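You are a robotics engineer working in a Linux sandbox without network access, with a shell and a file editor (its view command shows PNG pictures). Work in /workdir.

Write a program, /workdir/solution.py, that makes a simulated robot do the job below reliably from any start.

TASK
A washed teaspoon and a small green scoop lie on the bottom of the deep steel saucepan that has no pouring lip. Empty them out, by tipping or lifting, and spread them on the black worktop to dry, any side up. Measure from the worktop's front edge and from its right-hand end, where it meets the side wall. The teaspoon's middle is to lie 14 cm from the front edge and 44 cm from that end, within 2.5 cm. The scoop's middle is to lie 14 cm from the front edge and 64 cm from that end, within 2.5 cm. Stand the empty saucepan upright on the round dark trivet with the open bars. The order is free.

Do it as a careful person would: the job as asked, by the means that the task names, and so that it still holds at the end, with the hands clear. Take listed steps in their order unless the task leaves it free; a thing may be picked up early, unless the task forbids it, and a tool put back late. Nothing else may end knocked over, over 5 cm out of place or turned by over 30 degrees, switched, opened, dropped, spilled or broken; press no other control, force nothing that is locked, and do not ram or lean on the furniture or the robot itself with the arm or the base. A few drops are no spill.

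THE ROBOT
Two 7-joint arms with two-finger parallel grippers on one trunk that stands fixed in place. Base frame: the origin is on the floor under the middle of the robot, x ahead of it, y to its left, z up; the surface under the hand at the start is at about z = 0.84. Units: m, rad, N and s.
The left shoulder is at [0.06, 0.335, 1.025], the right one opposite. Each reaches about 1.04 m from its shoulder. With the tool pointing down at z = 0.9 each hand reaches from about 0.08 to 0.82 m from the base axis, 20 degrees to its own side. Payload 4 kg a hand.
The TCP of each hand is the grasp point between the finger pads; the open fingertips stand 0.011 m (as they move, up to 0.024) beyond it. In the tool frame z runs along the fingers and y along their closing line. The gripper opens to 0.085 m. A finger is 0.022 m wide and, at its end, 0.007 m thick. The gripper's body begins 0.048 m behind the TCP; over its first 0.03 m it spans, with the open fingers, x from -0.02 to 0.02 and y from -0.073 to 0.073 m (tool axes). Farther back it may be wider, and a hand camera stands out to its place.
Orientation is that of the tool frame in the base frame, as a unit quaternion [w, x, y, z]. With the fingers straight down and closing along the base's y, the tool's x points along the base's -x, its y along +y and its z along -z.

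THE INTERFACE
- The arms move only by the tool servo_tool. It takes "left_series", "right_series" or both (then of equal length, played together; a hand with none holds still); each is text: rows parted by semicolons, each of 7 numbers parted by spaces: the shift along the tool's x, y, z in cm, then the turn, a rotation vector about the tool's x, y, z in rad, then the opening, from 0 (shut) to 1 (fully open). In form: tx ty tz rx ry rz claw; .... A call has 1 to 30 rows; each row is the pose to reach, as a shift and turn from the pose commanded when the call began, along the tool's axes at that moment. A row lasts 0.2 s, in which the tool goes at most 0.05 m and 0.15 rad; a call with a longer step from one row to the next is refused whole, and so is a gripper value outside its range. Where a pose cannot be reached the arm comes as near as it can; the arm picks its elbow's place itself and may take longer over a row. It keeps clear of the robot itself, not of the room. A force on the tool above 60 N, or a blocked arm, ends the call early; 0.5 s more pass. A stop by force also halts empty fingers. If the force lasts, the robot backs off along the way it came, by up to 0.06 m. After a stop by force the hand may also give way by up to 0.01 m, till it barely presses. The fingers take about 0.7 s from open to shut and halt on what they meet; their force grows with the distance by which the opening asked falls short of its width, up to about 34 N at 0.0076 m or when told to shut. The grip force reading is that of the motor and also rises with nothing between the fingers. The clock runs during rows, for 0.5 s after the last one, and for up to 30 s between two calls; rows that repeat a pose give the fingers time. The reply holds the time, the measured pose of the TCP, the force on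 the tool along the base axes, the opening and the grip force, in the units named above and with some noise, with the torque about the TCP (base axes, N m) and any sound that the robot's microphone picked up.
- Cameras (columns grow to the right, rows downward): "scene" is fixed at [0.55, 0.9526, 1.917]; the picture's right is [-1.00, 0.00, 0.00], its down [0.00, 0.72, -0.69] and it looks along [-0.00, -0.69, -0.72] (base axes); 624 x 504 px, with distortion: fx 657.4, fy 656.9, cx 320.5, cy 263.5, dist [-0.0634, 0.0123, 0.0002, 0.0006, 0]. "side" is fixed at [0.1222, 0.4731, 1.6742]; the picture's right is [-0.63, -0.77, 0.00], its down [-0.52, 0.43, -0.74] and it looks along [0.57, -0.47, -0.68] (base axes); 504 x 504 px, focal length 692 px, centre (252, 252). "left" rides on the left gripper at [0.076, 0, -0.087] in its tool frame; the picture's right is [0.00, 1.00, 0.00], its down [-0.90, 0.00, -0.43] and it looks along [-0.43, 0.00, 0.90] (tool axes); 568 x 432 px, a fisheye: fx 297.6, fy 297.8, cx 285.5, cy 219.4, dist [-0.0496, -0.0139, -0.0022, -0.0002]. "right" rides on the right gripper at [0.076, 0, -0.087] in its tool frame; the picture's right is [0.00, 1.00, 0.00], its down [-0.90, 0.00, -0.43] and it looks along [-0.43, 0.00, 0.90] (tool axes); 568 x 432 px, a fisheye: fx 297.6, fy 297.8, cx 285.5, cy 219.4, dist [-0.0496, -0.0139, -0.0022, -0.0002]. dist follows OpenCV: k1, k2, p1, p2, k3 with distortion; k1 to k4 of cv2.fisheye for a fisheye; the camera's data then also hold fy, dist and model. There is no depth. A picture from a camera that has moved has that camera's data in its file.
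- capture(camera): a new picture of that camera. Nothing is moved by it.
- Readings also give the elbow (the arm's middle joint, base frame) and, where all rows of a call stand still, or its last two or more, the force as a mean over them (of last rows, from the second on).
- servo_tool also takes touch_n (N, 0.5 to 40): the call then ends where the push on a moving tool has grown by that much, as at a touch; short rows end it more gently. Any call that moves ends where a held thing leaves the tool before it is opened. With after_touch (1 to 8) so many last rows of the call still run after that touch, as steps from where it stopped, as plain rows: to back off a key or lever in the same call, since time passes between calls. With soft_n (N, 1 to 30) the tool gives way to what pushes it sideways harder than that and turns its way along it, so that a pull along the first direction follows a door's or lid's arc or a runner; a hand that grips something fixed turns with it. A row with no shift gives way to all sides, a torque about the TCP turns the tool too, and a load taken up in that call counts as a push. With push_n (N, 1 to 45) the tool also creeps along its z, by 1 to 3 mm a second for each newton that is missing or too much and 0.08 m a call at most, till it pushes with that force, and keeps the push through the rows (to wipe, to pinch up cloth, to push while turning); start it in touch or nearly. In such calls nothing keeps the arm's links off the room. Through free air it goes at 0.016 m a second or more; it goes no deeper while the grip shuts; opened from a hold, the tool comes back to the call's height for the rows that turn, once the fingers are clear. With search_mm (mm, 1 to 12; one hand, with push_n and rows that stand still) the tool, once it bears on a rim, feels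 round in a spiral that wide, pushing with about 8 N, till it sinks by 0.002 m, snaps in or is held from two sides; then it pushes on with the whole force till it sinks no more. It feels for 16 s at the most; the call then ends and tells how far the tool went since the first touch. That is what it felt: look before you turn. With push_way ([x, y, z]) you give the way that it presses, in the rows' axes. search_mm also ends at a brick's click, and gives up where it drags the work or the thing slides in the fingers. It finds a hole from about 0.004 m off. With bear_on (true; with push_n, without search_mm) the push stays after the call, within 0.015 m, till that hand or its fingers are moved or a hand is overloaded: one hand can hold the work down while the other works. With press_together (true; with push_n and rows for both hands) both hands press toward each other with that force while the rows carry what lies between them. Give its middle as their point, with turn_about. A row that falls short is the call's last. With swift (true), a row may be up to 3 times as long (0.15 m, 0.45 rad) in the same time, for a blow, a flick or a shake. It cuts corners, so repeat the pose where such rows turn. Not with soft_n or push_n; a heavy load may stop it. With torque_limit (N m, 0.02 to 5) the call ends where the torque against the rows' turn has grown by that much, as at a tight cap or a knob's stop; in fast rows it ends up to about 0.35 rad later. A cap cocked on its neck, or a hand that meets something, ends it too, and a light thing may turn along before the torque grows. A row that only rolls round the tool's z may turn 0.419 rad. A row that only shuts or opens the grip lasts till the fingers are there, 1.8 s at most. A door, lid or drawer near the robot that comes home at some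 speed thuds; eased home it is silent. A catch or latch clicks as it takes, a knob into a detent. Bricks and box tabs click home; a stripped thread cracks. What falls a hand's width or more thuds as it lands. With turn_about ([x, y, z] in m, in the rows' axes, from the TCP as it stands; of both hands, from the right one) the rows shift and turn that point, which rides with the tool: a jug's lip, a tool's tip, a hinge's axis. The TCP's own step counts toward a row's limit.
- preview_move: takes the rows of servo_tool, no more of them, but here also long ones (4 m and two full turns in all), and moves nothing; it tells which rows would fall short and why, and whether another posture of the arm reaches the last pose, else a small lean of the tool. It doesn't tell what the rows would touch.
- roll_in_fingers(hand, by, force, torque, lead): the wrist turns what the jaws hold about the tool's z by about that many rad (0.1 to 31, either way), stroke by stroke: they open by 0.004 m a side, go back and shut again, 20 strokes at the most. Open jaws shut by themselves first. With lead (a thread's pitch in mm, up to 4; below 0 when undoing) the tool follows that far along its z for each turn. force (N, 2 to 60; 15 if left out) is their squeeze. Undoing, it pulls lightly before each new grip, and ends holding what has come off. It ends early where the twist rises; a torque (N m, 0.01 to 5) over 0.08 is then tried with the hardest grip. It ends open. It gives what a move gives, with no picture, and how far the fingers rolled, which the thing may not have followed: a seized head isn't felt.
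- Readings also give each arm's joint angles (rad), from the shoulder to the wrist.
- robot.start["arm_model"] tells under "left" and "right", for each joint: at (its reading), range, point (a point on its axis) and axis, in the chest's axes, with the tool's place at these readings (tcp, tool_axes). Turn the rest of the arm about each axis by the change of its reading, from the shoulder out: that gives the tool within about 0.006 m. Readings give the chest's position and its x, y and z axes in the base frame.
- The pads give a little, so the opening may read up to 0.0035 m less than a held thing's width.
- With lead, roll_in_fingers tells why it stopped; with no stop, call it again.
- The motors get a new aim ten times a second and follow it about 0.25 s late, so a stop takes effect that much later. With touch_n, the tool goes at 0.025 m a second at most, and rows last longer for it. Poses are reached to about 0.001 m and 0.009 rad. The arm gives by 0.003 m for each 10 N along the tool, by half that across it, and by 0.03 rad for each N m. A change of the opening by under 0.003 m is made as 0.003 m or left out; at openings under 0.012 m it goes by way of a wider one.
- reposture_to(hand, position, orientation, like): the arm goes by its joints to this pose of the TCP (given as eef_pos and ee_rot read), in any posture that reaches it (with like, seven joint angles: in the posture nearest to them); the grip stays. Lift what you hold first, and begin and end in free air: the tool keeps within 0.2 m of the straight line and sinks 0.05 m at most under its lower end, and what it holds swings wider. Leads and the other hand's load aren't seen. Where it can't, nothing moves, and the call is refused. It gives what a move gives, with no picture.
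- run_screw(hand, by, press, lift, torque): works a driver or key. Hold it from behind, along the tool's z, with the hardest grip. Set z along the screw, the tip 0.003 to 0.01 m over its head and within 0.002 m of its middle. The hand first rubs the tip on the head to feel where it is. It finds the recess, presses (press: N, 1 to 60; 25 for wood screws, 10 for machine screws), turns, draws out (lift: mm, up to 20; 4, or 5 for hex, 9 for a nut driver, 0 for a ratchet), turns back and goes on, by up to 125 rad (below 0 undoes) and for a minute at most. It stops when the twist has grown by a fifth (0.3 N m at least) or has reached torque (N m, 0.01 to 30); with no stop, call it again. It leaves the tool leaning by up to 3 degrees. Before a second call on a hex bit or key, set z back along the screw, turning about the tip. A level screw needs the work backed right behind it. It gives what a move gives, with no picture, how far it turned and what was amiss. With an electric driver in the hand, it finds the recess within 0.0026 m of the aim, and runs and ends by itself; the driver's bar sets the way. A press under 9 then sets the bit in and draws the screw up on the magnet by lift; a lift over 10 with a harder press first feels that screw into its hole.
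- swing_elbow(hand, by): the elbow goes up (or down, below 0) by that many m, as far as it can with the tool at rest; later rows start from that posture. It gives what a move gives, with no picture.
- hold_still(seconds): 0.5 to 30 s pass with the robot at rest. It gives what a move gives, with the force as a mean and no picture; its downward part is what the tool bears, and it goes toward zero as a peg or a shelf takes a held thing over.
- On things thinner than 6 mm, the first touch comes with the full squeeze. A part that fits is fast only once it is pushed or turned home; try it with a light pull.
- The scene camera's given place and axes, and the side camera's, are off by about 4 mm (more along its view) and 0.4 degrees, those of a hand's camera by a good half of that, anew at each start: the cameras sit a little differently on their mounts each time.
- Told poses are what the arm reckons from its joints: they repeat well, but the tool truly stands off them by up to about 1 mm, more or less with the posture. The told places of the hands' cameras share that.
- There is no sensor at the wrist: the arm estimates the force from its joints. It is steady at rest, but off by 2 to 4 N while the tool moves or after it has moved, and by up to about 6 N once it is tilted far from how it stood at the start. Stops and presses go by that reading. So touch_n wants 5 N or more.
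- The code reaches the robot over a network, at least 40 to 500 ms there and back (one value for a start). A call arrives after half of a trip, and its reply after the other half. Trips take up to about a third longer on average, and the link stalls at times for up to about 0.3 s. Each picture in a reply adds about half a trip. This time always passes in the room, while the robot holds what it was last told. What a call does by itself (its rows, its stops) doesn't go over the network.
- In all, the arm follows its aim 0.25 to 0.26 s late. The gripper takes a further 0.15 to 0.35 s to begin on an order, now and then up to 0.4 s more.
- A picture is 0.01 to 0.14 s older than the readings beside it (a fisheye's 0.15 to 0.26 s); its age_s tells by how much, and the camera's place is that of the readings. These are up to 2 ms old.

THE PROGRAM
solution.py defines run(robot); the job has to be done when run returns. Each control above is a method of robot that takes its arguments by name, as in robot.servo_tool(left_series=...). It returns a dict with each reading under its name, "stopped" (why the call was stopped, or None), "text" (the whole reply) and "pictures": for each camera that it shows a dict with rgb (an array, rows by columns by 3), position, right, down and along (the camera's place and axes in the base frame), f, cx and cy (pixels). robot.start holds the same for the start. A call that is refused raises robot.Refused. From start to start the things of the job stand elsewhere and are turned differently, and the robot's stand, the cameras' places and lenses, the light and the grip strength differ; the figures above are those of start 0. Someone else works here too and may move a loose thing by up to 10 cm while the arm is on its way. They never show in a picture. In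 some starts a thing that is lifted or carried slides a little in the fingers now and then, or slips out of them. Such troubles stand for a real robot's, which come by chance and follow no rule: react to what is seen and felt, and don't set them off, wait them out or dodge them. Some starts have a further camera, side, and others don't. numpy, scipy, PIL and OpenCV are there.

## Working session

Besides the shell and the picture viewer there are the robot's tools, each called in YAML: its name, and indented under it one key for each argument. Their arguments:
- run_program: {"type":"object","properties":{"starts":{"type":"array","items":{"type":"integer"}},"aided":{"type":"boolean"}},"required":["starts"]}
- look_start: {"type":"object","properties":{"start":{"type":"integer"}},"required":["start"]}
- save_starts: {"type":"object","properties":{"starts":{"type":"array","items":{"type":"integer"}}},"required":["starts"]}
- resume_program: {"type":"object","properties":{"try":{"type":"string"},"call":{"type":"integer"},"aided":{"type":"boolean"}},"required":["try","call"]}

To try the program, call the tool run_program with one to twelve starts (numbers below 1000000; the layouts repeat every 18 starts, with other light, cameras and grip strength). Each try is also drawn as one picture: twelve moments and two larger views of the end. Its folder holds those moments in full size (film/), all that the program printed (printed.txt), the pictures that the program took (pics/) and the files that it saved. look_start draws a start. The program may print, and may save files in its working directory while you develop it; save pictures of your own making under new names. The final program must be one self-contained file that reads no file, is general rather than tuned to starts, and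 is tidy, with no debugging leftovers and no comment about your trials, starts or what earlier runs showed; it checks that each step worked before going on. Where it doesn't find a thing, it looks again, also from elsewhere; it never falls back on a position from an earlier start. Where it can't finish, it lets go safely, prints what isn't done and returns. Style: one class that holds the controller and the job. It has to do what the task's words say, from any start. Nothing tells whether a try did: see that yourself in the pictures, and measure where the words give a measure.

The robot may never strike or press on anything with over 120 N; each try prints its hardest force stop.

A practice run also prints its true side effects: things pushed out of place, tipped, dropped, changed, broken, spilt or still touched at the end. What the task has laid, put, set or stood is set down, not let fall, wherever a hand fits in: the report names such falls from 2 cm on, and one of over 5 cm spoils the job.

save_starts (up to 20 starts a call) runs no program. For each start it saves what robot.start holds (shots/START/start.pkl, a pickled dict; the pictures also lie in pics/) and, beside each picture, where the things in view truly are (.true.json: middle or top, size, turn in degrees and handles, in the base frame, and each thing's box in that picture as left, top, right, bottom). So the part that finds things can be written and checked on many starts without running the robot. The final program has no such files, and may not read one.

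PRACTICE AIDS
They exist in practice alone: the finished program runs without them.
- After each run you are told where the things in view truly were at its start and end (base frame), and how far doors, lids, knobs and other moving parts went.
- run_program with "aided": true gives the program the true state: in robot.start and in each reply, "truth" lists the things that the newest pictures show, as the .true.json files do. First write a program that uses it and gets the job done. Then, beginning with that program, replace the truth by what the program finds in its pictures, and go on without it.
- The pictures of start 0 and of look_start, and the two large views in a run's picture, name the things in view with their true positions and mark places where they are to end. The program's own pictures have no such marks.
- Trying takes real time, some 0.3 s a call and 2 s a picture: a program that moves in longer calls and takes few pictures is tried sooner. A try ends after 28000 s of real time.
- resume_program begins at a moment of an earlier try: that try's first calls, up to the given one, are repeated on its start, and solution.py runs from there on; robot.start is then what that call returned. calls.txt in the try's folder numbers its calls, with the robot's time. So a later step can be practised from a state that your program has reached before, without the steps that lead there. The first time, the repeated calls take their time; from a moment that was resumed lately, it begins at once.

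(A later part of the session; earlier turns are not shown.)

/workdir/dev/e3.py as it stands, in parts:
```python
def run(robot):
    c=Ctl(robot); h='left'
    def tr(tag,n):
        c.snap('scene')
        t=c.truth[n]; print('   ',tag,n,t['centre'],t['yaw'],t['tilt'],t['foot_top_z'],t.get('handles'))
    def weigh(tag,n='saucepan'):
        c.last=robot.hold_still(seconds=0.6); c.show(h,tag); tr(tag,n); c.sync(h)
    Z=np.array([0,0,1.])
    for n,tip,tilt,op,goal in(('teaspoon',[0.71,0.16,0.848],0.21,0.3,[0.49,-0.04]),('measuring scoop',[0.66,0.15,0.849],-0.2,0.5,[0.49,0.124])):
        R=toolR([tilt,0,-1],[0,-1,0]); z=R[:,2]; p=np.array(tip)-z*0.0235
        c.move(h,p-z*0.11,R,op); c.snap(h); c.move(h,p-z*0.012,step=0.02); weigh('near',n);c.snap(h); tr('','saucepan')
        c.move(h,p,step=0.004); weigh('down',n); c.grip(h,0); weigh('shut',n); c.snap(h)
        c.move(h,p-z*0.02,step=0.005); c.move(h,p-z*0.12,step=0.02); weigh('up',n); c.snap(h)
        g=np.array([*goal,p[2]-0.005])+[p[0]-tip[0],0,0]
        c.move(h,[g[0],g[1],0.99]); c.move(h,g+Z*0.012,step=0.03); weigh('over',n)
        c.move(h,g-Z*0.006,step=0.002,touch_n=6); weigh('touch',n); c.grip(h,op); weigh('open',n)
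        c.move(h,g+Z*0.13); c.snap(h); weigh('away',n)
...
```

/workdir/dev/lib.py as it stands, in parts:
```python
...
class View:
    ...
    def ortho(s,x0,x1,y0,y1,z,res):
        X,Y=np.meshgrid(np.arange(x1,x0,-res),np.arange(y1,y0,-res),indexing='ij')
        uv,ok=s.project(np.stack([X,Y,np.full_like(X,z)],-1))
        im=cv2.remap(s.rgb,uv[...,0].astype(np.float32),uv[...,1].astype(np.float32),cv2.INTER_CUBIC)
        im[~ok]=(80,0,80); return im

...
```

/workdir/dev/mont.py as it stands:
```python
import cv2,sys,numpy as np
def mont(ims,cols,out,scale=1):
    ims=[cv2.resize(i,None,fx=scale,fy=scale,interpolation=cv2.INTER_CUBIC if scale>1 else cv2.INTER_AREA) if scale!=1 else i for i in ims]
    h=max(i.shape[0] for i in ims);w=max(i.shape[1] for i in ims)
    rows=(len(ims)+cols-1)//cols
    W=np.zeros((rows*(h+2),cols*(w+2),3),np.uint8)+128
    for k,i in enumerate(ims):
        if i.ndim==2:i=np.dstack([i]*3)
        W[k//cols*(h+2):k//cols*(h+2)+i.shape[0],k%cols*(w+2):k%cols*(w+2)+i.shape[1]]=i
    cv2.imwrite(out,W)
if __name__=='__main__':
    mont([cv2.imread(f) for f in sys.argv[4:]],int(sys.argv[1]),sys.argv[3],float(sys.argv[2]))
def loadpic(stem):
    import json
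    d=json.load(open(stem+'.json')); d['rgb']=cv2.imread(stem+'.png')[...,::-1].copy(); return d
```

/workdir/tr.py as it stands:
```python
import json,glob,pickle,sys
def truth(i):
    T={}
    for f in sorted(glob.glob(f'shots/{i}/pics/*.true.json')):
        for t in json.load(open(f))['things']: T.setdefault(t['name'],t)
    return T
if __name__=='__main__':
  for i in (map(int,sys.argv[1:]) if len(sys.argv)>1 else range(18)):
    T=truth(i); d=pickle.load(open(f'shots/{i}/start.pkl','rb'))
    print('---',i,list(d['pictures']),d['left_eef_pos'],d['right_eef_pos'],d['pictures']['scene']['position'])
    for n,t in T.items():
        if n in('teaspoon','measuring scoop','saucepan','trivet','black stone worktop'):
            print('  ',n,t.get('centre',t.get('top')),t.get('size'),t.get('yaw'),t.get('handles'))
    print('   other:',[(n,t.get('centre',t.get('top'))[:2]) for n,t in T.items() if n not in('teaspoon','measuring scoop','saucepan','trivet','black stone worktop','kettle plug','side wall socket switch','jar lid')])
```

View /tmp/s0.png

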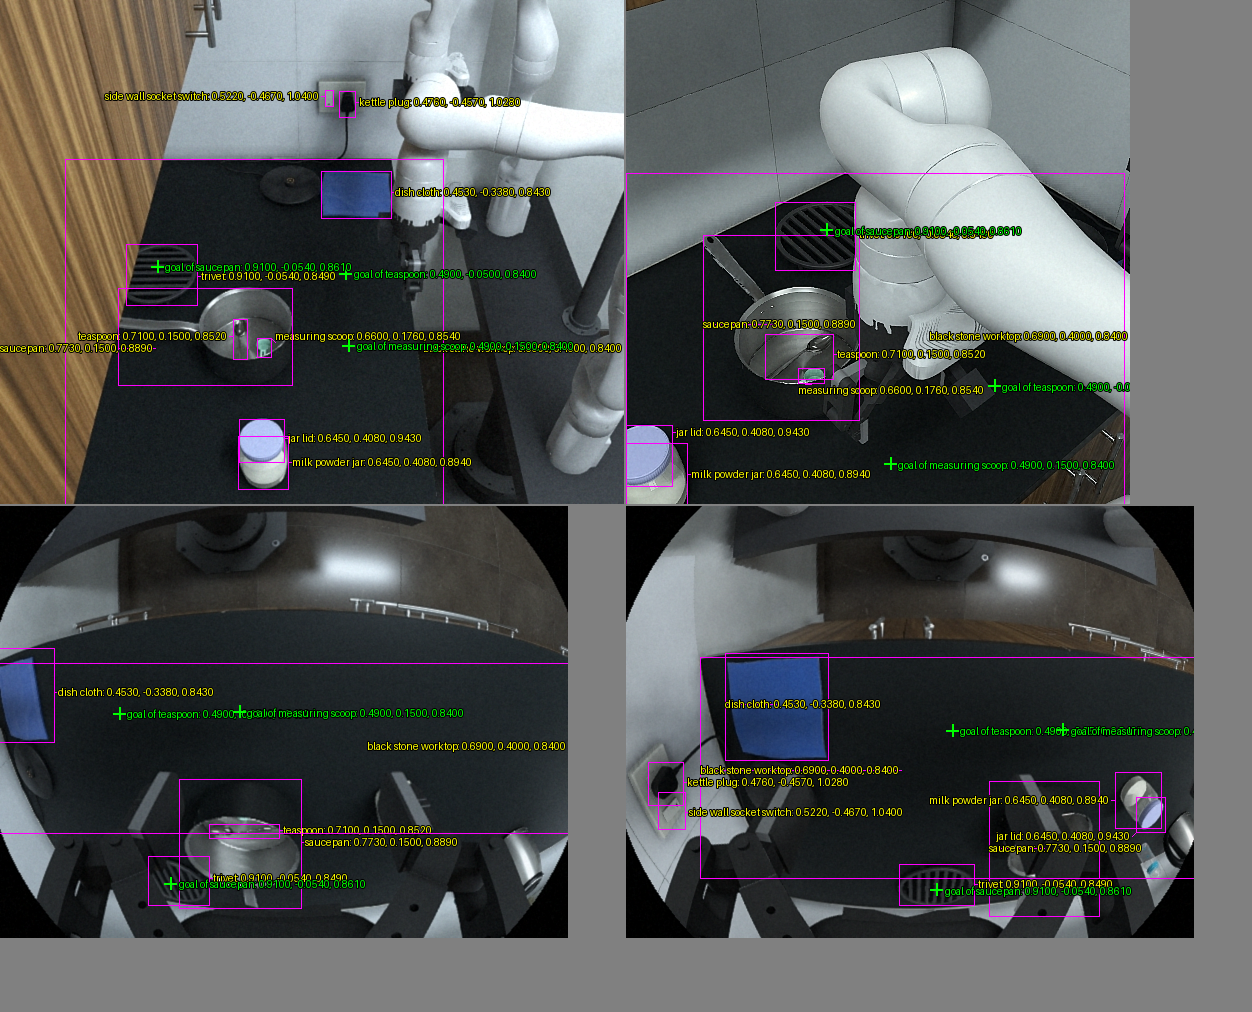

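```bash
cd /workdir && ls runs/009_start0/pics runs/009_start11/pics | tr '\n' ' ' && cat > /tmp/a.py <<'E'
import sys; sys.path.insert(0,'dev')
from lib import *; from mont import *
import glob
ims=[]
def g(im,gam=0.5): return (255*(im/255.)**gam).astype(np.uint8)[...,::-1]
fs=sorted(glob.glob('runs/009_start0/pics/*.png')); fs11=sorted(glob.glob('runs/009_start11/pics/*.png'))
L=[f for f in fs if 'left' in f and '000' not in f[-16:]]; R=[f for f in fs if 'right' in f and '000' not in f[-16:]]
L1=[f for f in fs11 if 'left' in f and '000' not in f[-16:]]; R1=[f for f in fs11 if 'right' in f and '000' not in f[-16:]]
print(L,R)
v=View(loadpic(R[2][:-4])); ims.append(g(v.ortho(0.81,1.01,-0.154,0.046,0.858,0.0004)))
v=View(loadpic(R1[2][:-4])); ims.append(g(v.ortho(0.783,0.983,-0.248,-0.048,0.858,0.0004)))
v=View(loadpic(L[0][:-4])); ims.append(g(v.ortho(0.59,0.79,0.05,0.25,0.855,0.0004),0.8))
v=View(loadpic(L1[1][:-4])); ims.append(g(v.ortho(0.59,0.79,0.05,0.25,0.855,0.0004),0.8))
mont(ims,2,'/tmp/a.png')
E
python3 /tmp/a.py; python3 - <<'E'
import pickle,numpy as np
d=pickle.load(open('/workdir/shots/0/start.pkl','rb'))
print(d['arm_model']['left']); print(d['left_elbow']); print({k:v for k,v in d['pictures']['left'].items() if k!='rgb'}); print(d.keys())
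E
```

```text
runs/009_start0/pics: 000_left.json 000_left.png 000_right.json 000_right.png 000_scene.json 000_scene.png 000_side.json 000_side.png 005_left.json 005_left.png 007_left.json 007_left.png 010_left.json 010_left.png 012_scene.json 012_scene.png 013_side.json 013_side.png 015_right.json 015_right.png 018_right.json 018_right.png 020_right.json 020_right.png 023_right.json 023_right.png 026_right.json 026_right.png  runs/009_start11/pics: 000_left.json 000_left.png 000_right.json 000_right.png 000_scene.json 000_scene.png 000_side.json 000_side.png 005_left.json 005_left.png 007_left.json 007_left.png 010_left.json 010_left.png 012_scene.json 012_scene.png 013_side.json 013_side.png 015_right.json 015_right.png 018_right.json 018_right.png 020_right.json 020_right.png 023_right.json 023_right.png 026_right.json 026_right.png ['runs/009_start0/pics/005_left.png', 'runs/009_start0/pics/007_left.png', 'runs/009_start0/pics/010_left.png'] ['runs/009_start0/pics/015_right.png', 'runs/009_start0/pics/018_right.png', 'runs/009_start0/pics/020_right.png', 'runs/009_start0/pics/023_right.png', 'runs/009_start0/pics/026_right.png']
{'at': [0.06196, 0.13439, -0.29915, 1.43396, 0.03752, 1.58214, 2.78345], 'range': [[-3.05433, 3.05433], [-2.19911, 2.19911], [-3.05433, 3.05433], [0.03491, 2.53073], [-3.05433, 3.05433], [-2.04204, 2.04204], [-3.05433, 3.05433]], 'point': [[0.06, 0.33, -0.1284], [0.0603, 0.3354, 0.0], [0.0889, 0.34, 0.2085], [0.1148, 0.3323, 0.4172], [0.3077, 0.2532, 0.4192], [0.4069, 0.2159, 0.4201], [0.4062, 0.2156, 0.2526]], 'axis': [[0.0, 0.0, -1.0], [0.0619, 0.9981, 0.0], [0.1338, -0.0083, 0.991], [0.3506, 0.9357, -0.0395], [0.9365, -0.3506, 0.0084], [0.3506, 0.9365, -0.002], [-0.0035, -0.0009, -1.0]], 'slides': [False, False, False, False, False, False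, False], 'tcp': [0.4057, 0.2155, 0.1106], 'tool_axes': [[-1.0, 0.0001, 0.0035], [0.0001, 1.0, -0.0009], [-0.0035, -0.0009, -1.0]]}
[0.1151, 0.332, 1.4421]
{'position': array([0.3306, 0.216 , 1.2237]), 'right': array([-0.0011,  1.    , -0.0022]), 'down': array([0.9044, 0.0019, 0.4268]), 'along': array([ 0.4268, -0.0015, -0.9043]), 'f': 297.6, 'cx': 285.5, 'cy': 219.4, 'fy': 297.8, 'dist': array([-0.0496, -0.0139, -0.0022, -0.0002]), 'model': 'fisheye', 'age_s': 0.244}
dict_keys(['stopped', 'text', 'clock', 'left_eef_pos', 'left_ee_rot', 'left_wrist_force', 'left_moment', 'left_width', 'left_grip_force', 'left_joint angles', 'left_elbow', 'right_eef_pos', 'right_ee_rot', 'right_wrist_force', 'right_moment', 'right_width', 'right_grip_force', 'right_joint angles', 'right_elbow', 'chest position', 'chest axes', 'pictures', 'arm_model'])
```

View /tmp/a.png

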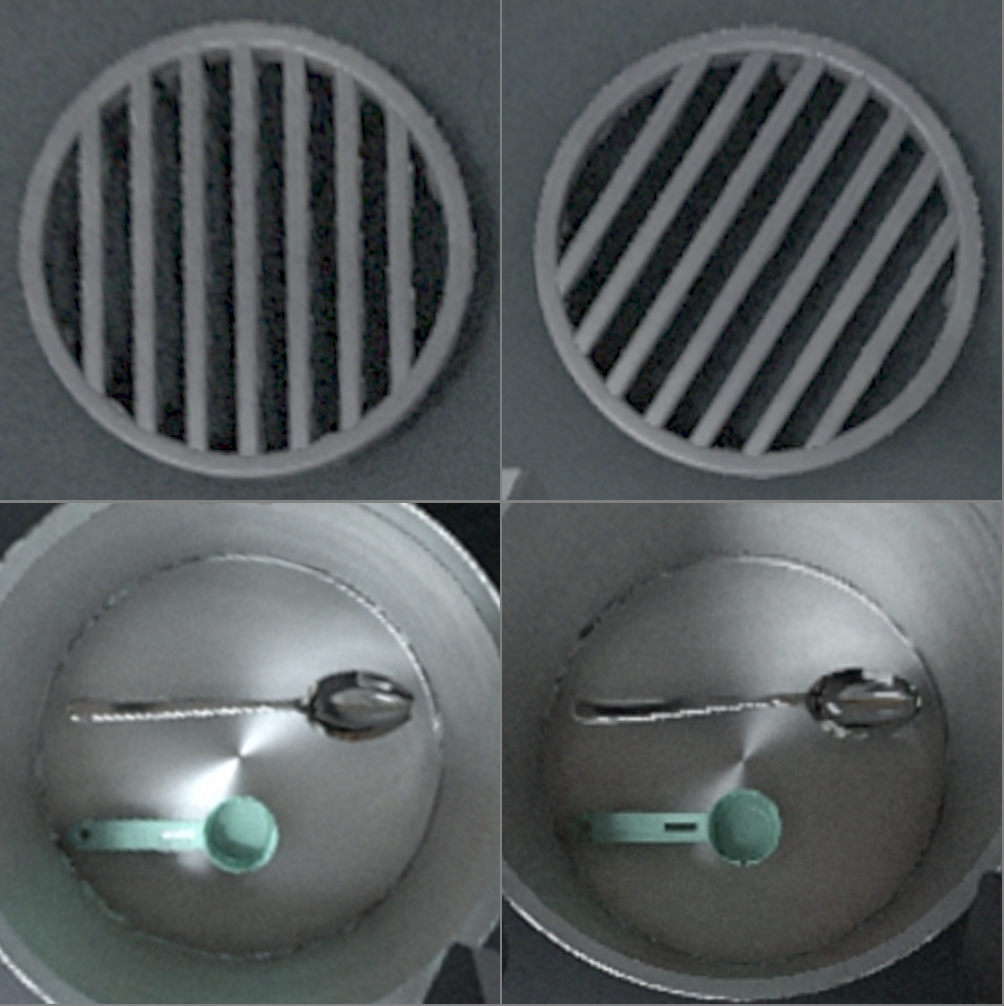

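```bash
cd /workdir && mkdir -p src && cat > src/a_head.py <<'E'
"""Lifts a teaspoon and a scoop out of a saucepan, lays them out, and stands the pan on a trivet.

Poses are 4 x 4 matrices in the robot's base frame, and most helpers take whole arrays of them.
The worktop's frame has its origin in the front right corner, x pointing to the back wall and y
along the front edge. The pan's frame has its origin under its middle and x along the handle.
A utensil's frame has its origin under its middle and x pointing from the bowl to the handle.
"""
import cv2
import numpy as np
from scipy.ndimage import distance_transform_edt
from scipy.spatial.transform import Rotation

HANDS = ("left", "right")
FULL_OPENING = 0.085
CAMERA_PLACE = (0.076, 0.0, -0.087)
CAMERA_PITCH = 0.443
WRIST_TO_TCP = 0.31
LINK_RADIUS = 0.055

TOP = 0.84
CUPBOARD_FRONT, CUPBOARD_BOTTOM = 0.35, 0.55
WALL_FITTINGS = 0.045
CLUTTER_HEIGHT = 0.13
CELL = 0.01

PAN_RADIUS, PAN_INSIDE, PAN_FLOOR_RADIUS = 0.090, 0.083, 0.078
PAN_HEIGHT, PAN_FLOOR = 0.096, 0.005
HANDLE_END = 0.256
TRIVET_RADIUS, TRIVET_HEIGHT = 0.090, 0.018
BAR_PITCH, BAR_WIDTH = 0.0205, 0.008

GOALS = {"teaspoon": (0.14, 0.44), "scoop": (0.14, 0.64)}
LENGTHS = {"teaspoon": 0.14, "scoop": 0.08}
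UTENSIL_HEIGHT = 0.012
# Where a utensil can be taken: place along it, width there, greatest skew of the jaws, cost.
GRIPS = {
    "teaspoon": [(0.01, 0.007, 0.15, 0.0), (-0.01, 0.005, 0.15, 0.3), (0.03, 0.008, 0.15, 0.5)],
    "scoop": [(-0.026, 0.028, 0.6, 0.0), (0.005, 0.012, 0.15, 0.5)],
}


def vec(x, y, z):
    return np.stack(np.broadcast_arrays(x, y, z), -1).astype(float)


def pose(position=(0, 0, 0), turn=(0, 0, 0)):
    """Poses from positions and rotation vectors."""
    position, turn = np.broadcast_arrays(np.asarray(position, float), np.asarray(turn, float))
    result = np.zeros(position.shape[:-1] + (4, 4))
    matrices = Rotation.from_rotvec(turn.reshape(-1, 3).copy()).as_matrix()
    result[..., :3, :3] = matrices.reshape(position.shape + (3,))
    result[..., :3, 3] = position
    result[..., 3, 3] = 1
    return result


def shift(x=0, y=0, z=0):
    return pose(vec(x, y, z))


def flat(x, y, z, heading=0):
    return pose(vec(x, y, z), vec(0, 0, heading))


def aim(heading, tilt=0, lean=0):
    """The tool pointing down with its camera toward the heading, tilted that way, leant sideways."""
    down = flat(0, 0, 0, heading) @ pose(turn=(np.pi, 0, 0))
    return down @ pose(turn=vec(0, tilt, 0)) @ pose(turn=vec(lean, 0, 0))


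def turn_of(poses):
    vectors = Rotation.from_matrix(poses[..., :3, :3].reshape(-1, 3, 3)).as_rotvec()
    return vectors.reshape(poses.shape[:-2] + (3,))


def heading_of(poses):
    return np.arctan2(poses[..., 1, 0], poses[..., 0, 0])


def wrap(angle):
    return (angle + np.pi) % (2 * np.pi) - np.pi


def apart(first, second):
    """The level distance between poses."""
    return np.linalg.norm(first[..., :2, 3] - second[..., :2, 3], axis=-1)


def carry(poses, points):
    """Points given in the frames of poses, in the base frame."""
    return points @ np.swapaxes(poses[..., :3, :3], -1, -2) + poses[..., None, :3, 3]


def inside(frame, points):
    """Points of the base frame, in another frame."""
    return (points - frame[:3, 3]) @ frame[:3, :3]


def between(first, second, shares):
    """Poses on the straight way from one pose to another, along a new axis."""
    first, second = np.broadcast_arrays(first, second)
    step = np.linalg.inv(first) @ second
    shares = np.asarray(shares)[:, None]
    steps = pose(step[..., None, :3, 3] * shares, turn_of(step)[..., None, :] * shares)
    return first[..., None, :, :] @ steps


def combinations(*choices):
    return [axis.ravel() for axis in np.meshgrid(*choices, indexing="ij")]


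def circle(radius, height, count=48):
    angles = np.arange(count) * 2 * np.pi / count
    return vec(radius * np.cos(angles), radius * np.sin(angles), height)


def block_gap(*excesses):
    """The signed distance from a block, given how far a point lies beyond each of its faces."""
    excesses = np.stack(np.broadcast_arrays(*excesses))
    return np.linalg.norm(np.maximum(excesses, 0), axis=0) + np.minimum(excesses.max(0), 0)


def hand_blocks(opening):
    """The gripper with its camera as convex blocks, each given by the corners of two end faces."""
    half = opening / 2
    link = np.arcsin((half - 0.0057) / 0.0575)
    crank = 0.699 - link
    tip = 0.0575 * np.cos(link) - 0.033
    knuckle_y = 0.0366 + 0.0315 * np.cos(crank) + 0.0041 * np.sin(crank)
    knuckle_z = -0.0835 + 0.0315 * np.sin(crank) - 0.0041 * np.cos(crank)
    finger = np.array([
        (tip, -0.011, 0.011, half, half + 0.0075),
        (tip - 0.025, -0.011, 0.011, half, half + 0.009),
        (tip - 0.037, -0.0135, 0.0135, half, half + 0.018),
        (tip - 0.048, -0.0135, 0.0135, half, half + 0.0315),
        (min(knuckle_z, tip - 0.06), -0.0135, 0.0135, 0.0, knuckle_y),
        (knuckle_z - 0.01, -0.0135, 0.0135, 0.0, knuckle_y - 0.003),
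    ])
    body = [(-0.048, -0.02, 0.02, -0.03, 0.03), (-0.085, -0.03, 0.03, -0.04, 0.04),
            (-0.1, -0.04, 0.04, -0.04, 0.04), (-0.2, -0.045, 0.045, -0.045, 0.045)]
    camera = [(-0.08, 0.062, 0.092, -0.022, 0.022), (-0.115, 0.03, 0.1, -0.022, 0.022),
              (-0.14, 0.0, 0.085, -0.045, 0.045), (-0.17, 0.0, 0.085, -0.045, 0.045)]
    plug = [(-0.085, -0.055, 0.0, -0.02, 0.02), (-0.12, -0.055, 0.0, -0.02, 0.02)]
    blocks = []
    for part in (finger, finger * (1, 1, 1, -1, -1), body, camera, plug):
        faces = [[(x0, y0, z), (x1, y0, z), (x1, y1, z), (x0, y1, z)] for z, x0, x1, y0, y1 in part]
        blocks += zip(faces, faces[1:])
    return np.array(blocks)


def hand_points(opening):
    """Points along the edges of the hand's blocks."""
    blocks = hand_blocks(opening)
    faces = np.concatenate([blocks, (blocks + np.roll(blocks, 1, axis=2)) / 2], axis=2)
    points = np.concatenate([faces, faces.mean(1, keepdims=True)], axis=1).reshape(-1, 3)
    return np.unique(points.round(4), axis=0)


def handle_top(radius):
    return 0.077 + 0.18 * (radius - 0.135)


def handle_edge(side):
    radius = np.linspace(0.105, HANDLE_END - 0.012, 16)
    return vec(radius, side * (0.010 + 0.025 * (radius - 0.135)), handle_top(radius))


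def pan_blocks():
    """Points that span the pan's body, and points that span its handle."""
    body = np.vstack([circle(PAN_RADIUS, PAN_HEIGHT), circle(PAN_INSIDE, 0.0)])
    ends = [(radius, side, handle_top(radius) - drop) for radius in (PAN_INSIDE, HANDLE_END)
            for side in (-0.013, 0.013) for drop in (0.0, 0.008)]
    return body, np.vstack([handle_edge(-1), handle_edge(1), ends])


def pan_gap(pan, points):
    """How far points are from the pan's wall and handle and from the room under these."""
    x, y, z = np.moveaxis(inside(pan, points), -1, 0)
    radius = np.hypot(x, y)
    inner = np.minimum(PAN_FLOOR_RADIUS + 0.15 * z, PAN_INSIDE)
    wall = block_gap(np.maximum(inner - radius, radius - PAN_RADIUS), z - PAN_HEIGHT)
    handle = block_gap(np.maximum(PAN_RADIUS - x, x - HANDLE_END), np.abs(y) - 0.013,
                       z - handle_top(x))
    return np.minimum(wall, handle)


def utensil_points(name):
    """Points round a utensil's underside."""
    along, across = combinations(np.linspace(-0.5, 0.5, 15) * LENGTHS[name], (-1, 0, 1))
    return vec(along, across * np.where(along < -0.15 * LENGTHS[name], 0.013, 0.005), 0.0)


def outline(*strokes):
    """Points and outward normals along strokes that run anticlockwise round a shape."""
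    points = np.vstack(strokes)
    tangents = np.vstack([np.gradient(stroke, axis=0) for stroke in strokes])
    normals = vec(tangents[:, 1], -tangents[:, 0], 0.0)
    return points, normals / np.linalg.norm(normals, axis=1, keepdims=True)


def rim_outline():
    return outline(circle(PAN_RADIUS, PAN_HEIGHT, 96))


def handle_outline():
    return outline(handle_edge(-1), handle_edge(1)[::-1])


def trivet_outline():
    ring = TRIVET_RADIUS - BAR_WIDTH
    strokes = [circle(TRIVET_RADIUS, 0.0, 96), circle(ring, 0.0, 48)[::-1]]
    for middle in np.arange(-3, 4) * BAR_PITCH:
        reach = np.sqrt(ring ** 2 - middle ** 2) - BAR_WIDTH
        along = np.linspace(-reach, reach, 12)
        strokes += [vec(-side * along, middle + side * BAR_WIDTH / 2, 0.0) for side in (-1, 1)]
    return outline(*strokes)


def spoon_outlines():
    """The outline of the teaspoon's bowl, and that of its handle."""
    bowl = circle(1.0, 0.0, 36)[2:-1] * (0.0225, 0.014, 0.0) + (-0.0475, 0.0, UTENSIL_HEIGHT)
    along = np.linspace(-0.02, 0.066, 30)
    edge = vec(along, 0.0026 + 0.024 * along.clip(0), 0.008)
    return outline(bowl), outline(edge * (1, -1, 1), edge[::-1])


def make_view(picture):
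    """A picture with its camera's model, as log brightness, greenness and a mask of what shows."""
    u, _, vt = np.linalg.svd([picture["right"], picture["down"], picture["along"]])
    rgb = cv2.GaussianBlur(np.asarray(picture["rgb"], np.float32), (0, 0), 0.7)
    log = np.log(rgb + 10)
    bright = log[rgb.mean(2) >= np.percentile(rgb.mean(2), 70)]
    red, green, blue = np.moveaxis(log - np.median(bright - bright[:, 1:2], axis=0), -1, 0)
    return {
        "place": np.asarray(picture["position"], float),
        "axes": u @ vt,
        "focal": np.array([picture["f"], picture.get("fy", picture["f"])]),
        "centre": np.array([picture["cx"], picture["cy"]]),
        "lens": np.asarray(picture.get("dist", np.zeros(5)), float),
        "fisheye": picture.get("model") == "fisheye",
        "grey": np.log(rgb.mean(2) + 10),
        "green": np.minimum(green - red, green - 0.5 * (red + blue)).astype(np.float32),
        "clear": np.ones(rgb.shape[:2], np.uint8),
    }


def project(view, points):
    """The pixels of points, and whether these lie within the lens's field."""
    x, y, z = np.moveaxis((points - view["place"]) @ view["axes"].T, -1, 0)
    lens, radius = view["lens"], np.hypot(x, y) + 1e-9
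    angle = np.arctan2(radius, z)
    if view["fisheye"]:
        bent = np.minimum(angle, 1.3)
        bent = bent * np.polyval([*lens[3::-1], 1], bent ** 2)
    else:
        bent = np.tan(np.minimum(angle, 0.9))
        bent = bent * np.polyval([lens[4], lens[1], lens[0], 1], bent ** 2)
    pixels = np.stack([x, y], -1) * (bent / radius)[..., None] * view["focal"] + view["centre"]
    return pixels, angle < 0.95


def sample(view, channel, points):
    """A channel's values at a 2-d array of points, and which of these show in the picture."""
    pixels, in_field = project(view, points)
    pixels = pixels.astype(np.float32)
    values = cv2.remap(view[channel], pixels, None, cv2.INTER_LINEAR, None, cv2.BORDER_REPLICATE)
    return values, in_field & (cv2.remap(view["clear"], pixels, None, cv2.INTER_NEAREST) > 0)


def silhouette(view, blocks, margin=0):
    """The pixels that convex blocks cover, widened by a margin in pixels."""
    covered = np.zeros_like(view["clear"])
    for block in blocks:
        points = block.reshape(-1, 3)
        points = points[(points - view["place"]) @ view["axes"][2] > 0.01]
        if len(points) > 2:
            corners = project(view, points)[0].round().astype(np.int32)
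            cv2.fillConvexPoly(covered, cv2.convexHull(corners), 1)
    return cv2.dilate(covered, np.ones((2 * margin + 1,) * 2, np.uint8))


def without(view, blocks, margin=3):
    return {**view, "clear": view["clear"] & (1 - silhouette(view, blocks, margin))}


def level_grid(frame, reach_x, reach_y, cell):
    """A 2-d array of points in a frame's level plane."""
    x, y = np.meshgrid(np.arange(*reach_x, cell), np.arange(*reach_y, cell), indexing="ij")
    return carry(frame, vec(x, y, 0.0))


def edges(view, grid, contrast):
    """The slope of brightness over a grid, as complex numbers up to size 1, and where it is known."""
    grey, seen = sample(view, "grey", grid)
    grey = cv2.GaussianBlur(grey, (0, 0), 0.8)
    seen = cv2.erode(seen.astype(np.uint8), np.ones((5, 5), np.uint8)).astype(np.float32)
    slope = np.gradient(grey, axis=0) + 1j * np.gradient(grey, axis=1)
    return seen * slope / np.hypot(np.abs(slope), contrast), seen


def match_map(field, seen, shape, heading, cell, order=1):
    """For each grid cell, how well an outline put there follows the edges, from -1 to 1.

    Order 1 asks for a shape brighter than its ground; order 2 takes either contrast.
    """
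    turn = np.exp(1j * heading)
    places = (shape[0][:, 0] + 1j * shape[0][:, 1]) * turn / cell
    slopes = (-(shape[1][:, 0] + 1j * shape[1][:, 1]) * turn) ** order
    reach = int(np.abs(places).max()) + 2
    cells = tuple(np.round([places.real, places.imag]).astype(int) + reach)

    def gather(image, weights):
        kernel = np.zeros((2 * reach + 1,) * 2, np.float32)
        np.add.at(kernel, cells, weights)
        return cv2.filter2D(image.astype(np.float32), -1, kernel, borderType=cv2.BORDER_CONSTANT)

    total = gather(field.real, slopes.real) + gather(field.imag, slopes.imag)
    return total / np.maximum(gather(seen, 1.0), 0.6 * len(places))


def outline_fit(views, shape, poses, width, either=False):
    """How well an outline at each of some poses parts a bright inside from a dark outside."""
    points, normals = shape
    total = count = 0
    for view in views:
        inner, inner_seen = sample(view, "grey", carry(poses, points - width * normals))
        outer, outer_seen = sample(view, "grey", carry(poses, points + width * normals))
        step = np.tanh((inner - outer) / 0.4)
        total += ((np.abs(step) if either else step) * inner_seen * outer_seen).sum(-1)
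        count += (inner_seen & outer_seen).sum(-1)
    return total / np.maximum(count, 0.4 * len(points))


def polish(score, start, spread, rounds=10):
    """The pose near a start that scores best; spread gives the freedom in 3 shifts and 3 turns."""
    random = np.random.default_rng(0)
    middle, spread = np.zeros(6), np.asarray(spread, float)
    for _ in range(rounds):
        steps = middle + spread * random.standard_normal((300, 6))
        best = steps[np.argsort(-score(start @ pose(steps[:, :3], steps[:, 3:])))[:25]]
        middle, spread = best.mean(0), 0.3 * spread + 0.7 * best.std(0)
    return start @ pose(middle[:3], middle[3:])
E
cat > /tmp/a.py <<'E'
import sys,pickle; sys.path.insert(0,'dev'); sys.path.insert(0,'.')
exec(open('src/a_head.py').read())
from mont import *
ims=[]
for i in (0,1,3,16,13,24):
    d=pickle.load(open(f'shots/{i}/start.pkl','rb'))
    for h in HANDS:
        v=make_view(d['pictures'][h]); q=d[h+'_ee_rot']
        T=pose(d[h+'_eef_pos'],Rotation.from_quat([*q[1:],q[0]]).as_rotvec())
        m=silhouette(v,carry(T,hand_blocks(0.085)[:13]),4)
        im=(255*(d['pictures'][h]['rgb']/255.)**0.55).astype(np.uint8)[...,::-1].copy()
        cv2.drawContours(im,cv2.findContours(m,cv2.RETR_LIST,cv2.CHAIN_APPROX_NONE)[0],-1,(0,0,255),1)
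        ims.append(im)
mont(ims,4,'/tmp/a.png',0.75)
print(len(hand_points(0.03)))
E
python3 /tmp/a.py
```

```text
303
```

View /tmp/a.png

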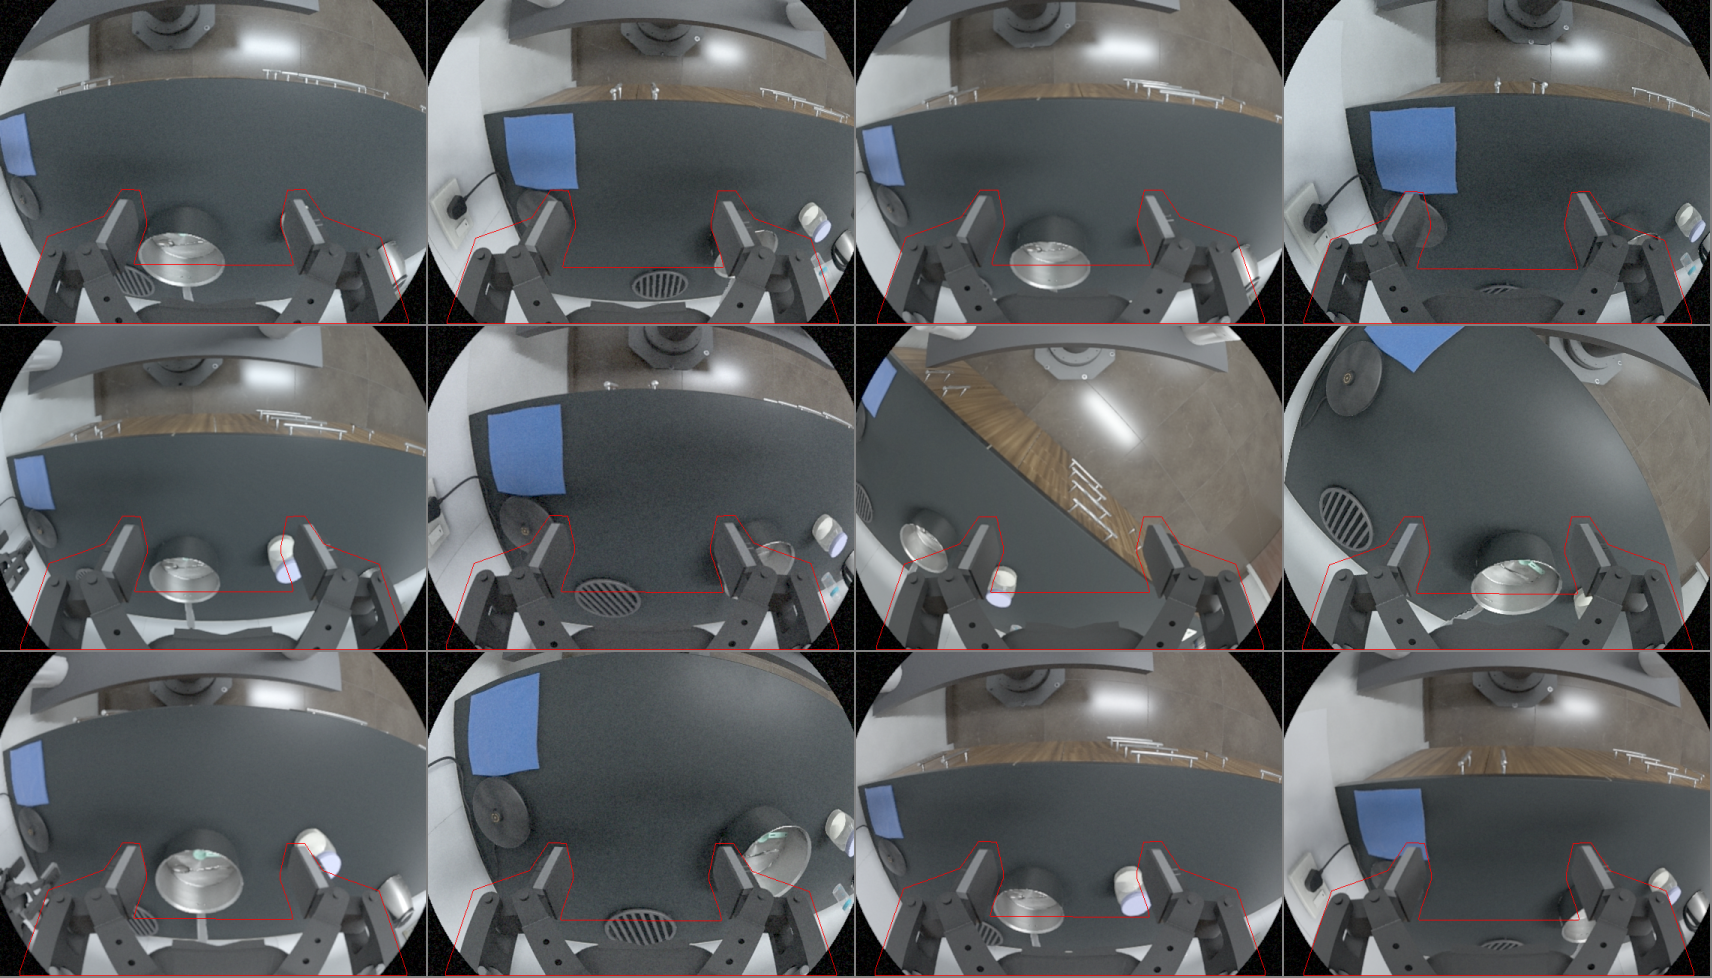

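```bash
cd /workdir && cat > src/b_see.py <<'E'


def fit_worktop(views, guess=None):
    """The worktop's frame and depth, from the lines where its dark top ends; None if unclear."""
    if guess is None:
        cell, headings = 0.006, np.radians(np.arange(-80, 80.1, 1.0))
        frame, reach = flat(0, 0, TOP), ((-0.6, 1.5), (-1.5, 1.5))
    else:
        cell, headings = 0.002, np.radians(np.arange(-3, 3.01, 0.15))
        frame, reach = guess[0], ((-0.06, guess[1] + 0.06), (-0.06, 1.0))
    grid = level_grid(frame, *reach, cell)
    marks = []
    for view in views:
        field, _ = edges(view, grid, 0.15)
        grey, seen = sample(view, "grey", grid)
        darkest = cv2.erode(cv2.blur(grey, (3, 3)), np.ones((5, 5), np.uint8))
        keep = np.abs(field) > 0.25
        if keep.any():
            keep &= darkest < np.percentile(grey[seen], 25) + 0.4
            spots = inside(frame, grid[keep])
            eye = inside(frame, view["place"])
            marks.append((spots[:, 0] + 1j * spots[:, 1], field[keep],
                          np.full(len(spots), eye[0] + 1j * eye[1])))
    if not marks:
        return None
    spots, slopes, eyes = map(np.concatenate, zip(*marks))

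    def best_line(outward, low, high):
        """The longest edge that faces one way, as its length and its offset along that way."""
        along = slopes / outward
        keep = along.real > 3 * np.abs(along.imag)
        offsets = (spots[keep] / outward).real
        # A camera outside the line sees the slab's face, whose lower edge is not the top's.
        trust = np.where((eyes[keep] / outward).real < offsets + 0.01, 1.0, 0.2 if guess else 1.0)
        votes, bins = np.histogram(offsets, np.arange(low, high, cell), weights=along.real[keep] * trust)
        votes = np.convolve(votes, (0.25, 0.5, 0.25), "same")
        top = votes.argmax()
        return votes[top] * cell, bins[top] + cell / 2

    fits = []
    for heading in headings:
        inward = np.exp(1j * heading)
        if guess is None:
            front = best_line(-inward, -0.7, -0.12)
            end = best_line(-1j * inward, 0.15, 1.3)
            back = best_line(inward, 0.5 - front[1], 0.9 - front[1])
        else:
            front = best_line(-inward, -0.04, 0.04)
            end = best_line(-1j * inward, -0.04, 0.04)
            back = best_line(inward, guess[1] - 0.04, guess[1] + 0.04)
        fits.append((front[0] + end[0] + back[0], heading, front, end, back))
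    _, heading, front, end, back = max(fits)
    fit_worktop.last = (front, end, back)
    if min(front[0], end[0]) < 0.1:
        return None
    return frame @ flat(0, 0, 0, heading) @ shift(-front[1], -end[1]), back[1] + front[1]
E
cat > dev/harness.py <<'E'
import sys,pickle,glob,json,time; sys.path.insert(0,'/workdir/dev'); sys.path.insert(0,'/workdir')
for _f in sorted(glob.glob('/workdir/src/[a-y]_*.py')): exec(open(_f).read())
from mont import *
from tr import truth
np.set_printoptions(precision=4,suppress=True,linewidth=200)
def true_frame(T):
    w=T['black stone worktop']; return flat(*w['top'],np.radians(w['yaw']+90))@shift(-0.34,-0.89)
def true_pan(T):
    p=T['saucepan']; return flat(*p['centre'][:2],p['foot_top_z'][0],np.radians(p['yaw']))@shift(-0.083)
def true_trivet(T):
    p=T['trivet']; return flat(*p['centre'][:2],0.858,np.radians(p['yaw']))
def tool_of(d,h):
    q=d[h+'_ee_rot']; return pose(d[h+'_eef_pos'],Rotation.from_quat([*q[1:],q[0]]).as_rotvec())
def start_views(i,cams=('left','right','scene','side')):
    d=pickle.load(open(f'/workdir/shots/{i}/start.pkl','rb')); V=[]
    for c in cams:
        if c not in d['pictures']: continue
        v=make_view(d['pictures'][c]); v['name']=c
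        if c in HANDS: v=without(v,carry(tool_of(d,c),hand_blocks(0.085)[:13]),4)
        V.append(v)
    return d,V
def hand_view(stem,opening=0.085):
    p=loadpic(stem); v=make_view(p); v['rgb']=p['rgb']
    if v['fisheye']:
        Rc=np.column_stack([[0,1,0],[-0.9035,0,-0.4286],[-0.4286,0,0.9035]]); T=np.eye(4); T[:3,:3]=v['axes'].T@Rc.T; T[:3,3]=v['place']-T[:3,:3]@CAMERA_PLACE
        v['tool']=T; v=without(v,carry(T,hand_blocks(opening)[:13]),4)
    return v
def diff(A,B):
    D=np.linalg.inv(B)@A; return np.r_[D[:3,3]*1000,np.degrees(turn_of(D))].round(1)
SHOTS=list(range(36))+[52,70]
E
cat > /tmp/a.py <<'E'
exec(open('/workdir/dev/harness.py').read())
for i in SHOTS:
    d,V=start_views(i); F=true_frame(truth(i)); t=time.time()
    r=fit_worktop(V); l=np.array(fit_worktop.last)[:,0].round(2)
    if r is None: print(i,'none',l); continue
    r2=fit_worktop(V[:2],r)
    print(i,len(V),diff(r[0],F)[[0,1,5]],round(r[1],3),l,'|',None if r2 is None else (diff(r2[0],F)[[0,1,5]],round(float(r2[1]),3)),np.array(fit_worktop.last)[:,0].round(2),round(time.time()-t,1))
E
python3 /tmp/a.py
```

```text
0 4 [-1. 13.  0.] 0.623 [1.32 0.68 0.76] | (array([ 2.1, -2. ,  0.3]), 0.581) [0.14 0.33 0.  ] 0.4
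1 4 [3. 7. 0.] 0.701 [1.4  1.46 1.46] | None [0.09 0.38 0.  ] 0.3
2 4 [3. 3. 0.] 0.701 [1.61 1.25 1.39] | (array([ 2. , -0. ,  0.3]), 0.663) [0.16 0.29 0.  ] 0.3
3 4 [-1.  3.  0.] 0.701 [2.08 1.67 1.26] | (array([-0. ,  2. , -0.2]), 0.661) [0.38 0.45 0.  ] 0.3
4 4 [-3.  9.  0.] 0.647 [1.75 1.34 0.89] | (array([-2. ,  8. ,  0.3]), 0.607) [0.17 0.33 0.  ] 0.3
5 4 [-3.  9.  0.] 0.701 [2.11 1.52 1.47] | (array([0.1, 0. , 0.7]), 0.659) [0.19 0.4  0.  ] 0.3
6 4 [-3.  7.  0.] 0.689 [2.25 1.4  0.92] | (array([-0. ,  8. ,  0.4]), 0.647) [0.2  0.45 0.  ] 0.3
7 4 [-3.  9.  0.] 0.689 [1.97 1.49 1.14] | (array([0. , 4. , 0.4]), 0.647) [0.19 0.36 0.  ] 0.3
8 4 [ 3. 19.  0.] 0.689 [1.86 1.4  1.54] | (array([2.2, 4. , 0.6]), 0.651) [0.15 0.27 0.  ] 0.3
9 4 [-1.  7.  0.] 0.539 [1.46 1.34 0.91] | (array([ 4.1, -2. ,  0.4]), 0.495) [0.4  0.29 0.  ] 0.4
10 4 [5. 7. 0.] 0.695 [1.39 1.17 1.15] | (array([4. , 4. , 0.4]), 0.657) [0.37 0.35 0.  ] 0.3
11 4 [-1.  1.  0.] 0.575 [2.16 1.47 0.86] | (array([2. , 4. , 0.1]), 0.533) [0.38 0.28 0.  ] 0.3
12 4 [11.6  2.1  1. ] 0.701 [1.92 1.4  1.33] | (array([4.5, 7. , 0.8]), 0.669) [0.18 0.42 0.  ] 0.3
13 4 [3. 9. 0.] 0.689 [1.02 1.39 1.58] | (array([6. , 6. , 0.9]), 0.647) [0.32 0.39 0.  ] 0.3
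14 4 [-3.  3.  0.] 0.701 [1.81 0.94 0.52] | (array([-0. ,  6. ,  0.3]), 0.659) [0.16 0.35 0.  ] 0.3
15 4 [5. 1. 0.] 0.689 [1.17 1.36 0.91] | (array([ 0. , -4. ,  0.3]), 0.655) [0.45 0.3  0.  ] 0.4
16 4 [ 1.2 -4.5  0. ] 0.701 [1.29 1.16 1.82] | None [0.14 0.   0.2 ] 0.3
17 4 [-1. 13.  0.] 0.689 [2.   1.31 1.48] | (array([2.1, 6. , 0.7]), 0.647) [0.17 0.44 0.  ] 0.3
18 4 [5. 7. 0.] 0.695 [0.99 1.14 1.08] | (array([4.1, 2. , 0.9]), 0.657) [0.43 0.34 0.  ] 0.3
19 4 [-3.  7.  0.] 0.665 [1.76 1.27 0.81] | None [0.1  0.26 0.  ] 0.3
20 4 [-3.  9.  0.] 0.713 [2.12 0.78 1.5 ] | (array([4. , 8.2, 1.3]), 0.667) [0.16 0.31 0.  ] 0.3
21 4 [-1.  3.  0.] 0.653 [2.06 1.43 0.75] | (array([2. , 0. , 0.4]), 0.611) [0.16 0.29 0.  ] 0.3
22 4 [3. 3. 0.] 0.641 [1.49 1.33 0.86] | (array([4. , 6. , 0.6]), 0.601) [0.12 0.23 0.  ] 0.4
23 4 [-3.  9.  0.] 0.695 [1.86 1.03 0.89] | (array([-1.9,  0. ,  0.7]), 0.655) [0.19 0.4  0.  ] 0.3
24 4 [-3. 13.  0.] 0.641 [1.94 1.43 0.82] | None [0.09 0.37 0.  ] 0.3
25 4 [-3.  9.  0.] 0.569 [2.27 0.99 0.88] | (array([-2. ,  6. ,  0.4]), 0.529) [0.18 0.47 0.  ] 0.3
26 4 [-3. 13.  0.] 0.701 [2.33 1.5  1.32] | (array([-2. ,  4. ,  0.1]), 0.661) [0.16 0.49 0.  ] 0.3
27 4 [-1.  7.  0.] 0.635 [2.05 1.29 0.86] | (array([ 2.1, -2. ,  0.6]), 0.593) [0.12 0.31 0.  ] 0.3
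28 4 [5. 7. 0.] 0.701 [1.32 1.18 1.38] | (array([4. , 8. , 0.3]), 0.663) [0.48 0.31 0.  ] 0.3
29 4 [-1. 13.  0.] 0.599 [1.34 0.91 0.84] | (array([-0. ,  6. , -0.2]), 0.559) [0.3  0.31 0.  ] 0.3
30 4 [3. 7. 0.] 0.689 [1.7  1.4  1.49] | (array([-2. ,  2. , -0.2]), 0.655) [0.17 0.37 0.  ] 0.3
31 4 [9. 3. 0.] 0.701 [0.86 0.88 1.24] | (array([ 4.,  2., -0.]), 0.667) [0.34 0.36 0.  ] 0.4
32 4 [3. 3. 0.] 0.701 [1.63 1.34 1.24] | (array([ 2. , -0. ,  0.3]), 0.663) [0.16 0.34 0.  ] 0.3
33 4 [-1.  1.  0.] 0.623 [1.16 1.42 0.84] | (array([ 4.1, -3.9,  0.6]), 0.579) [0.31 0.26 0.  ] 0.3
34 4 [ 0.5 -5.2  0. ] 0.701 [1.27 1.59 1.53] | (array([-2.5,  3.8, -0.2]), 0.691) [0.23 0.44 0.24] 0.3
35 4 [-1.  1.  0.] 0.701 [1.92 1.49 1.5 ] | (array([ 2.1, 12. , -0.5]), 0.659) [0.4  0.36 0.  ] 0.3
52 4 [ 1.2 -4.5  0. ] 0.701 [1.27 0.82 1.74] | None [0.17 0.   0.25] 0.3
70 4 [-4.8 13.5  0. ] 0.701 [1.32 0.94 1.78] | None [0.21 0.   0.2 ] 0.3
```

```bash
cd /workdir && cat > /tmp/a.py <<'E'
exec(open('/workdir/dev/harness.py').read())
for run,i in (('009_start0',0),('009_start11',11)):
    F=true_frame(truth(i))
    for f in sorted(glob.glob(f'runs/{run}/pics/*.png')):
        v=hand_view(f[:-4])
        if not v['fisheye']: continue
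        out=[]
        for nm,pts in (('front',vec(np.arange(-.03,.03,.0005)[:,None],np.arange(0.25,0.9,0.005)[None],0)),('end',vec(np.arange(0.02,0.68,0.005)[None],np.arange(-.03,.03,.0005)[:,None],0)),('back',vec(0.7-np.arange(-.03,.03,.0005)[:,None],np.arange(0.05,0.9,0.005)[None],0))):
            g,s=sample(v,'grey',carry(F,pts)); ok=s.all(0)
            if ok.sum()<10: out.append((nm,None)); continue
            gl=np.exp(g[:,ok]); k=np.diff(cv2.blur(gl,(1,5)),axis=0).argmin(0); out.append((nm,int(ok.sum()),np.percentile(-30+0.5*k+.25,[25,50,75]).tolist()))
        print(f[-14:],inside(F,v['place']).round(2),out)
E
python3 /tmp/a.py
```

```text
s/000_left.png [-0.02  0.71  0.38] [('front', 128, [-1.75, -1.25, 0.25]), ('end', None), ('back', None)]
/000_right.png [-0.07  0.38  0.42] [('front', 130, [-20.75, -3.75, -3.75]), ('end', 60, [-3.75, -3.25, -2.75]), ('back', None)]
s/005_left.png [0.34 0.64 0.3 ] [('front', None), ('end', None), ('back', None)]
s/007_left.png [0.27 0.64 0.28] [('front', None), ('end', None), ('back', 82, [2.875, 4.25, 5.25])]
s/010_left.png [0.1  0.69 0.41] [('front', 108, [-3.5, -0.75, 0.75]), ('end', None), ('back', None)]
/015_right.png [0.1  0.29 0.41] [('front', 107, [-2.25, -1.25, -0.75]), ('end', 101, [0.25, 0.75, 0.75]), ('back', None)]
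/018_right.png [0.3  0.29 0.38] [('front', None), ('end', 81, [-1.75, -0.75, 0.25]), ('back', 165, [-4.75, -3.25, -1.25])]
/020_right.png [0.4  0.33 0.3 ] [('front', None), ('end', 62, [-1.25, -0.75, -0.25]), ('back', 155, [-1.25, -0.75, -0.75])]
/023_right.png [0.37 0.39 0.24] [('front', None), ('end', None), ('back', 104, [3.25, 3.75, 4.25])]
/026_right.png [0.25 0.49 0.26] [('front', None), ('end', None), ('back', 134, [0.75, 1.25, 1.75])]
s/000_left.png [-0.09  0.65  0.44] [('front', 130, [-6.75, -6.75, -3.5]), ('end', 64, [-14.75, -13.25, -11.75]), ('back', None)]
/000_right.png [-0.    0.31  0.34] [('front', 88, [-4.875, 0.25, 0.75]), ('end', 59, [4.5, 4.75, 5.25]), ('back', None)]
s/005_left.png [0.34 0.64 0.3 ] [('front', None), ('end', None), ('back', None)]
s/007_left.png [0.27 0.64 0.28] [('front', None), ('end', None), ('back', 79, [-3.0, -2.25, -1.25])]
s/010_left.png [0.1  0.69 0.41] [('front', 108, [-0.75, 0.75, 0.75]), ('end', None), ('back', None)]
/015_right.png [0.1  0.29 0.41] [('front', 107, [1.25, 1.75, 2.75]), ('end', 101, [-1.25, -0.75, -0.25]), ('back', None)]
/018_right.png [0.3  0.29 0.38] [('front', None), ('end', 81, [-1.25, -0.75, -0.75]), ('back', 165, [-0.75, -0.25, 0.25])]
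/020_right.png [0.4  0.33 0.3 ] [('front', None), ('end', 62, [-1.25, -0.75, -0.25]), ('back', 155, [0.75, 1.25, 1.25])]
/023_right.png [0.37 0.39 0.24] [('front', None), ('end', None), ('back', 103, [0.75, 1.25, 1.75])]
/026_right.png [0.25 0.49 0.26] [('front', None), ('end', None), ('back', 134, [-1.25, -0.25, 0.25])]
```

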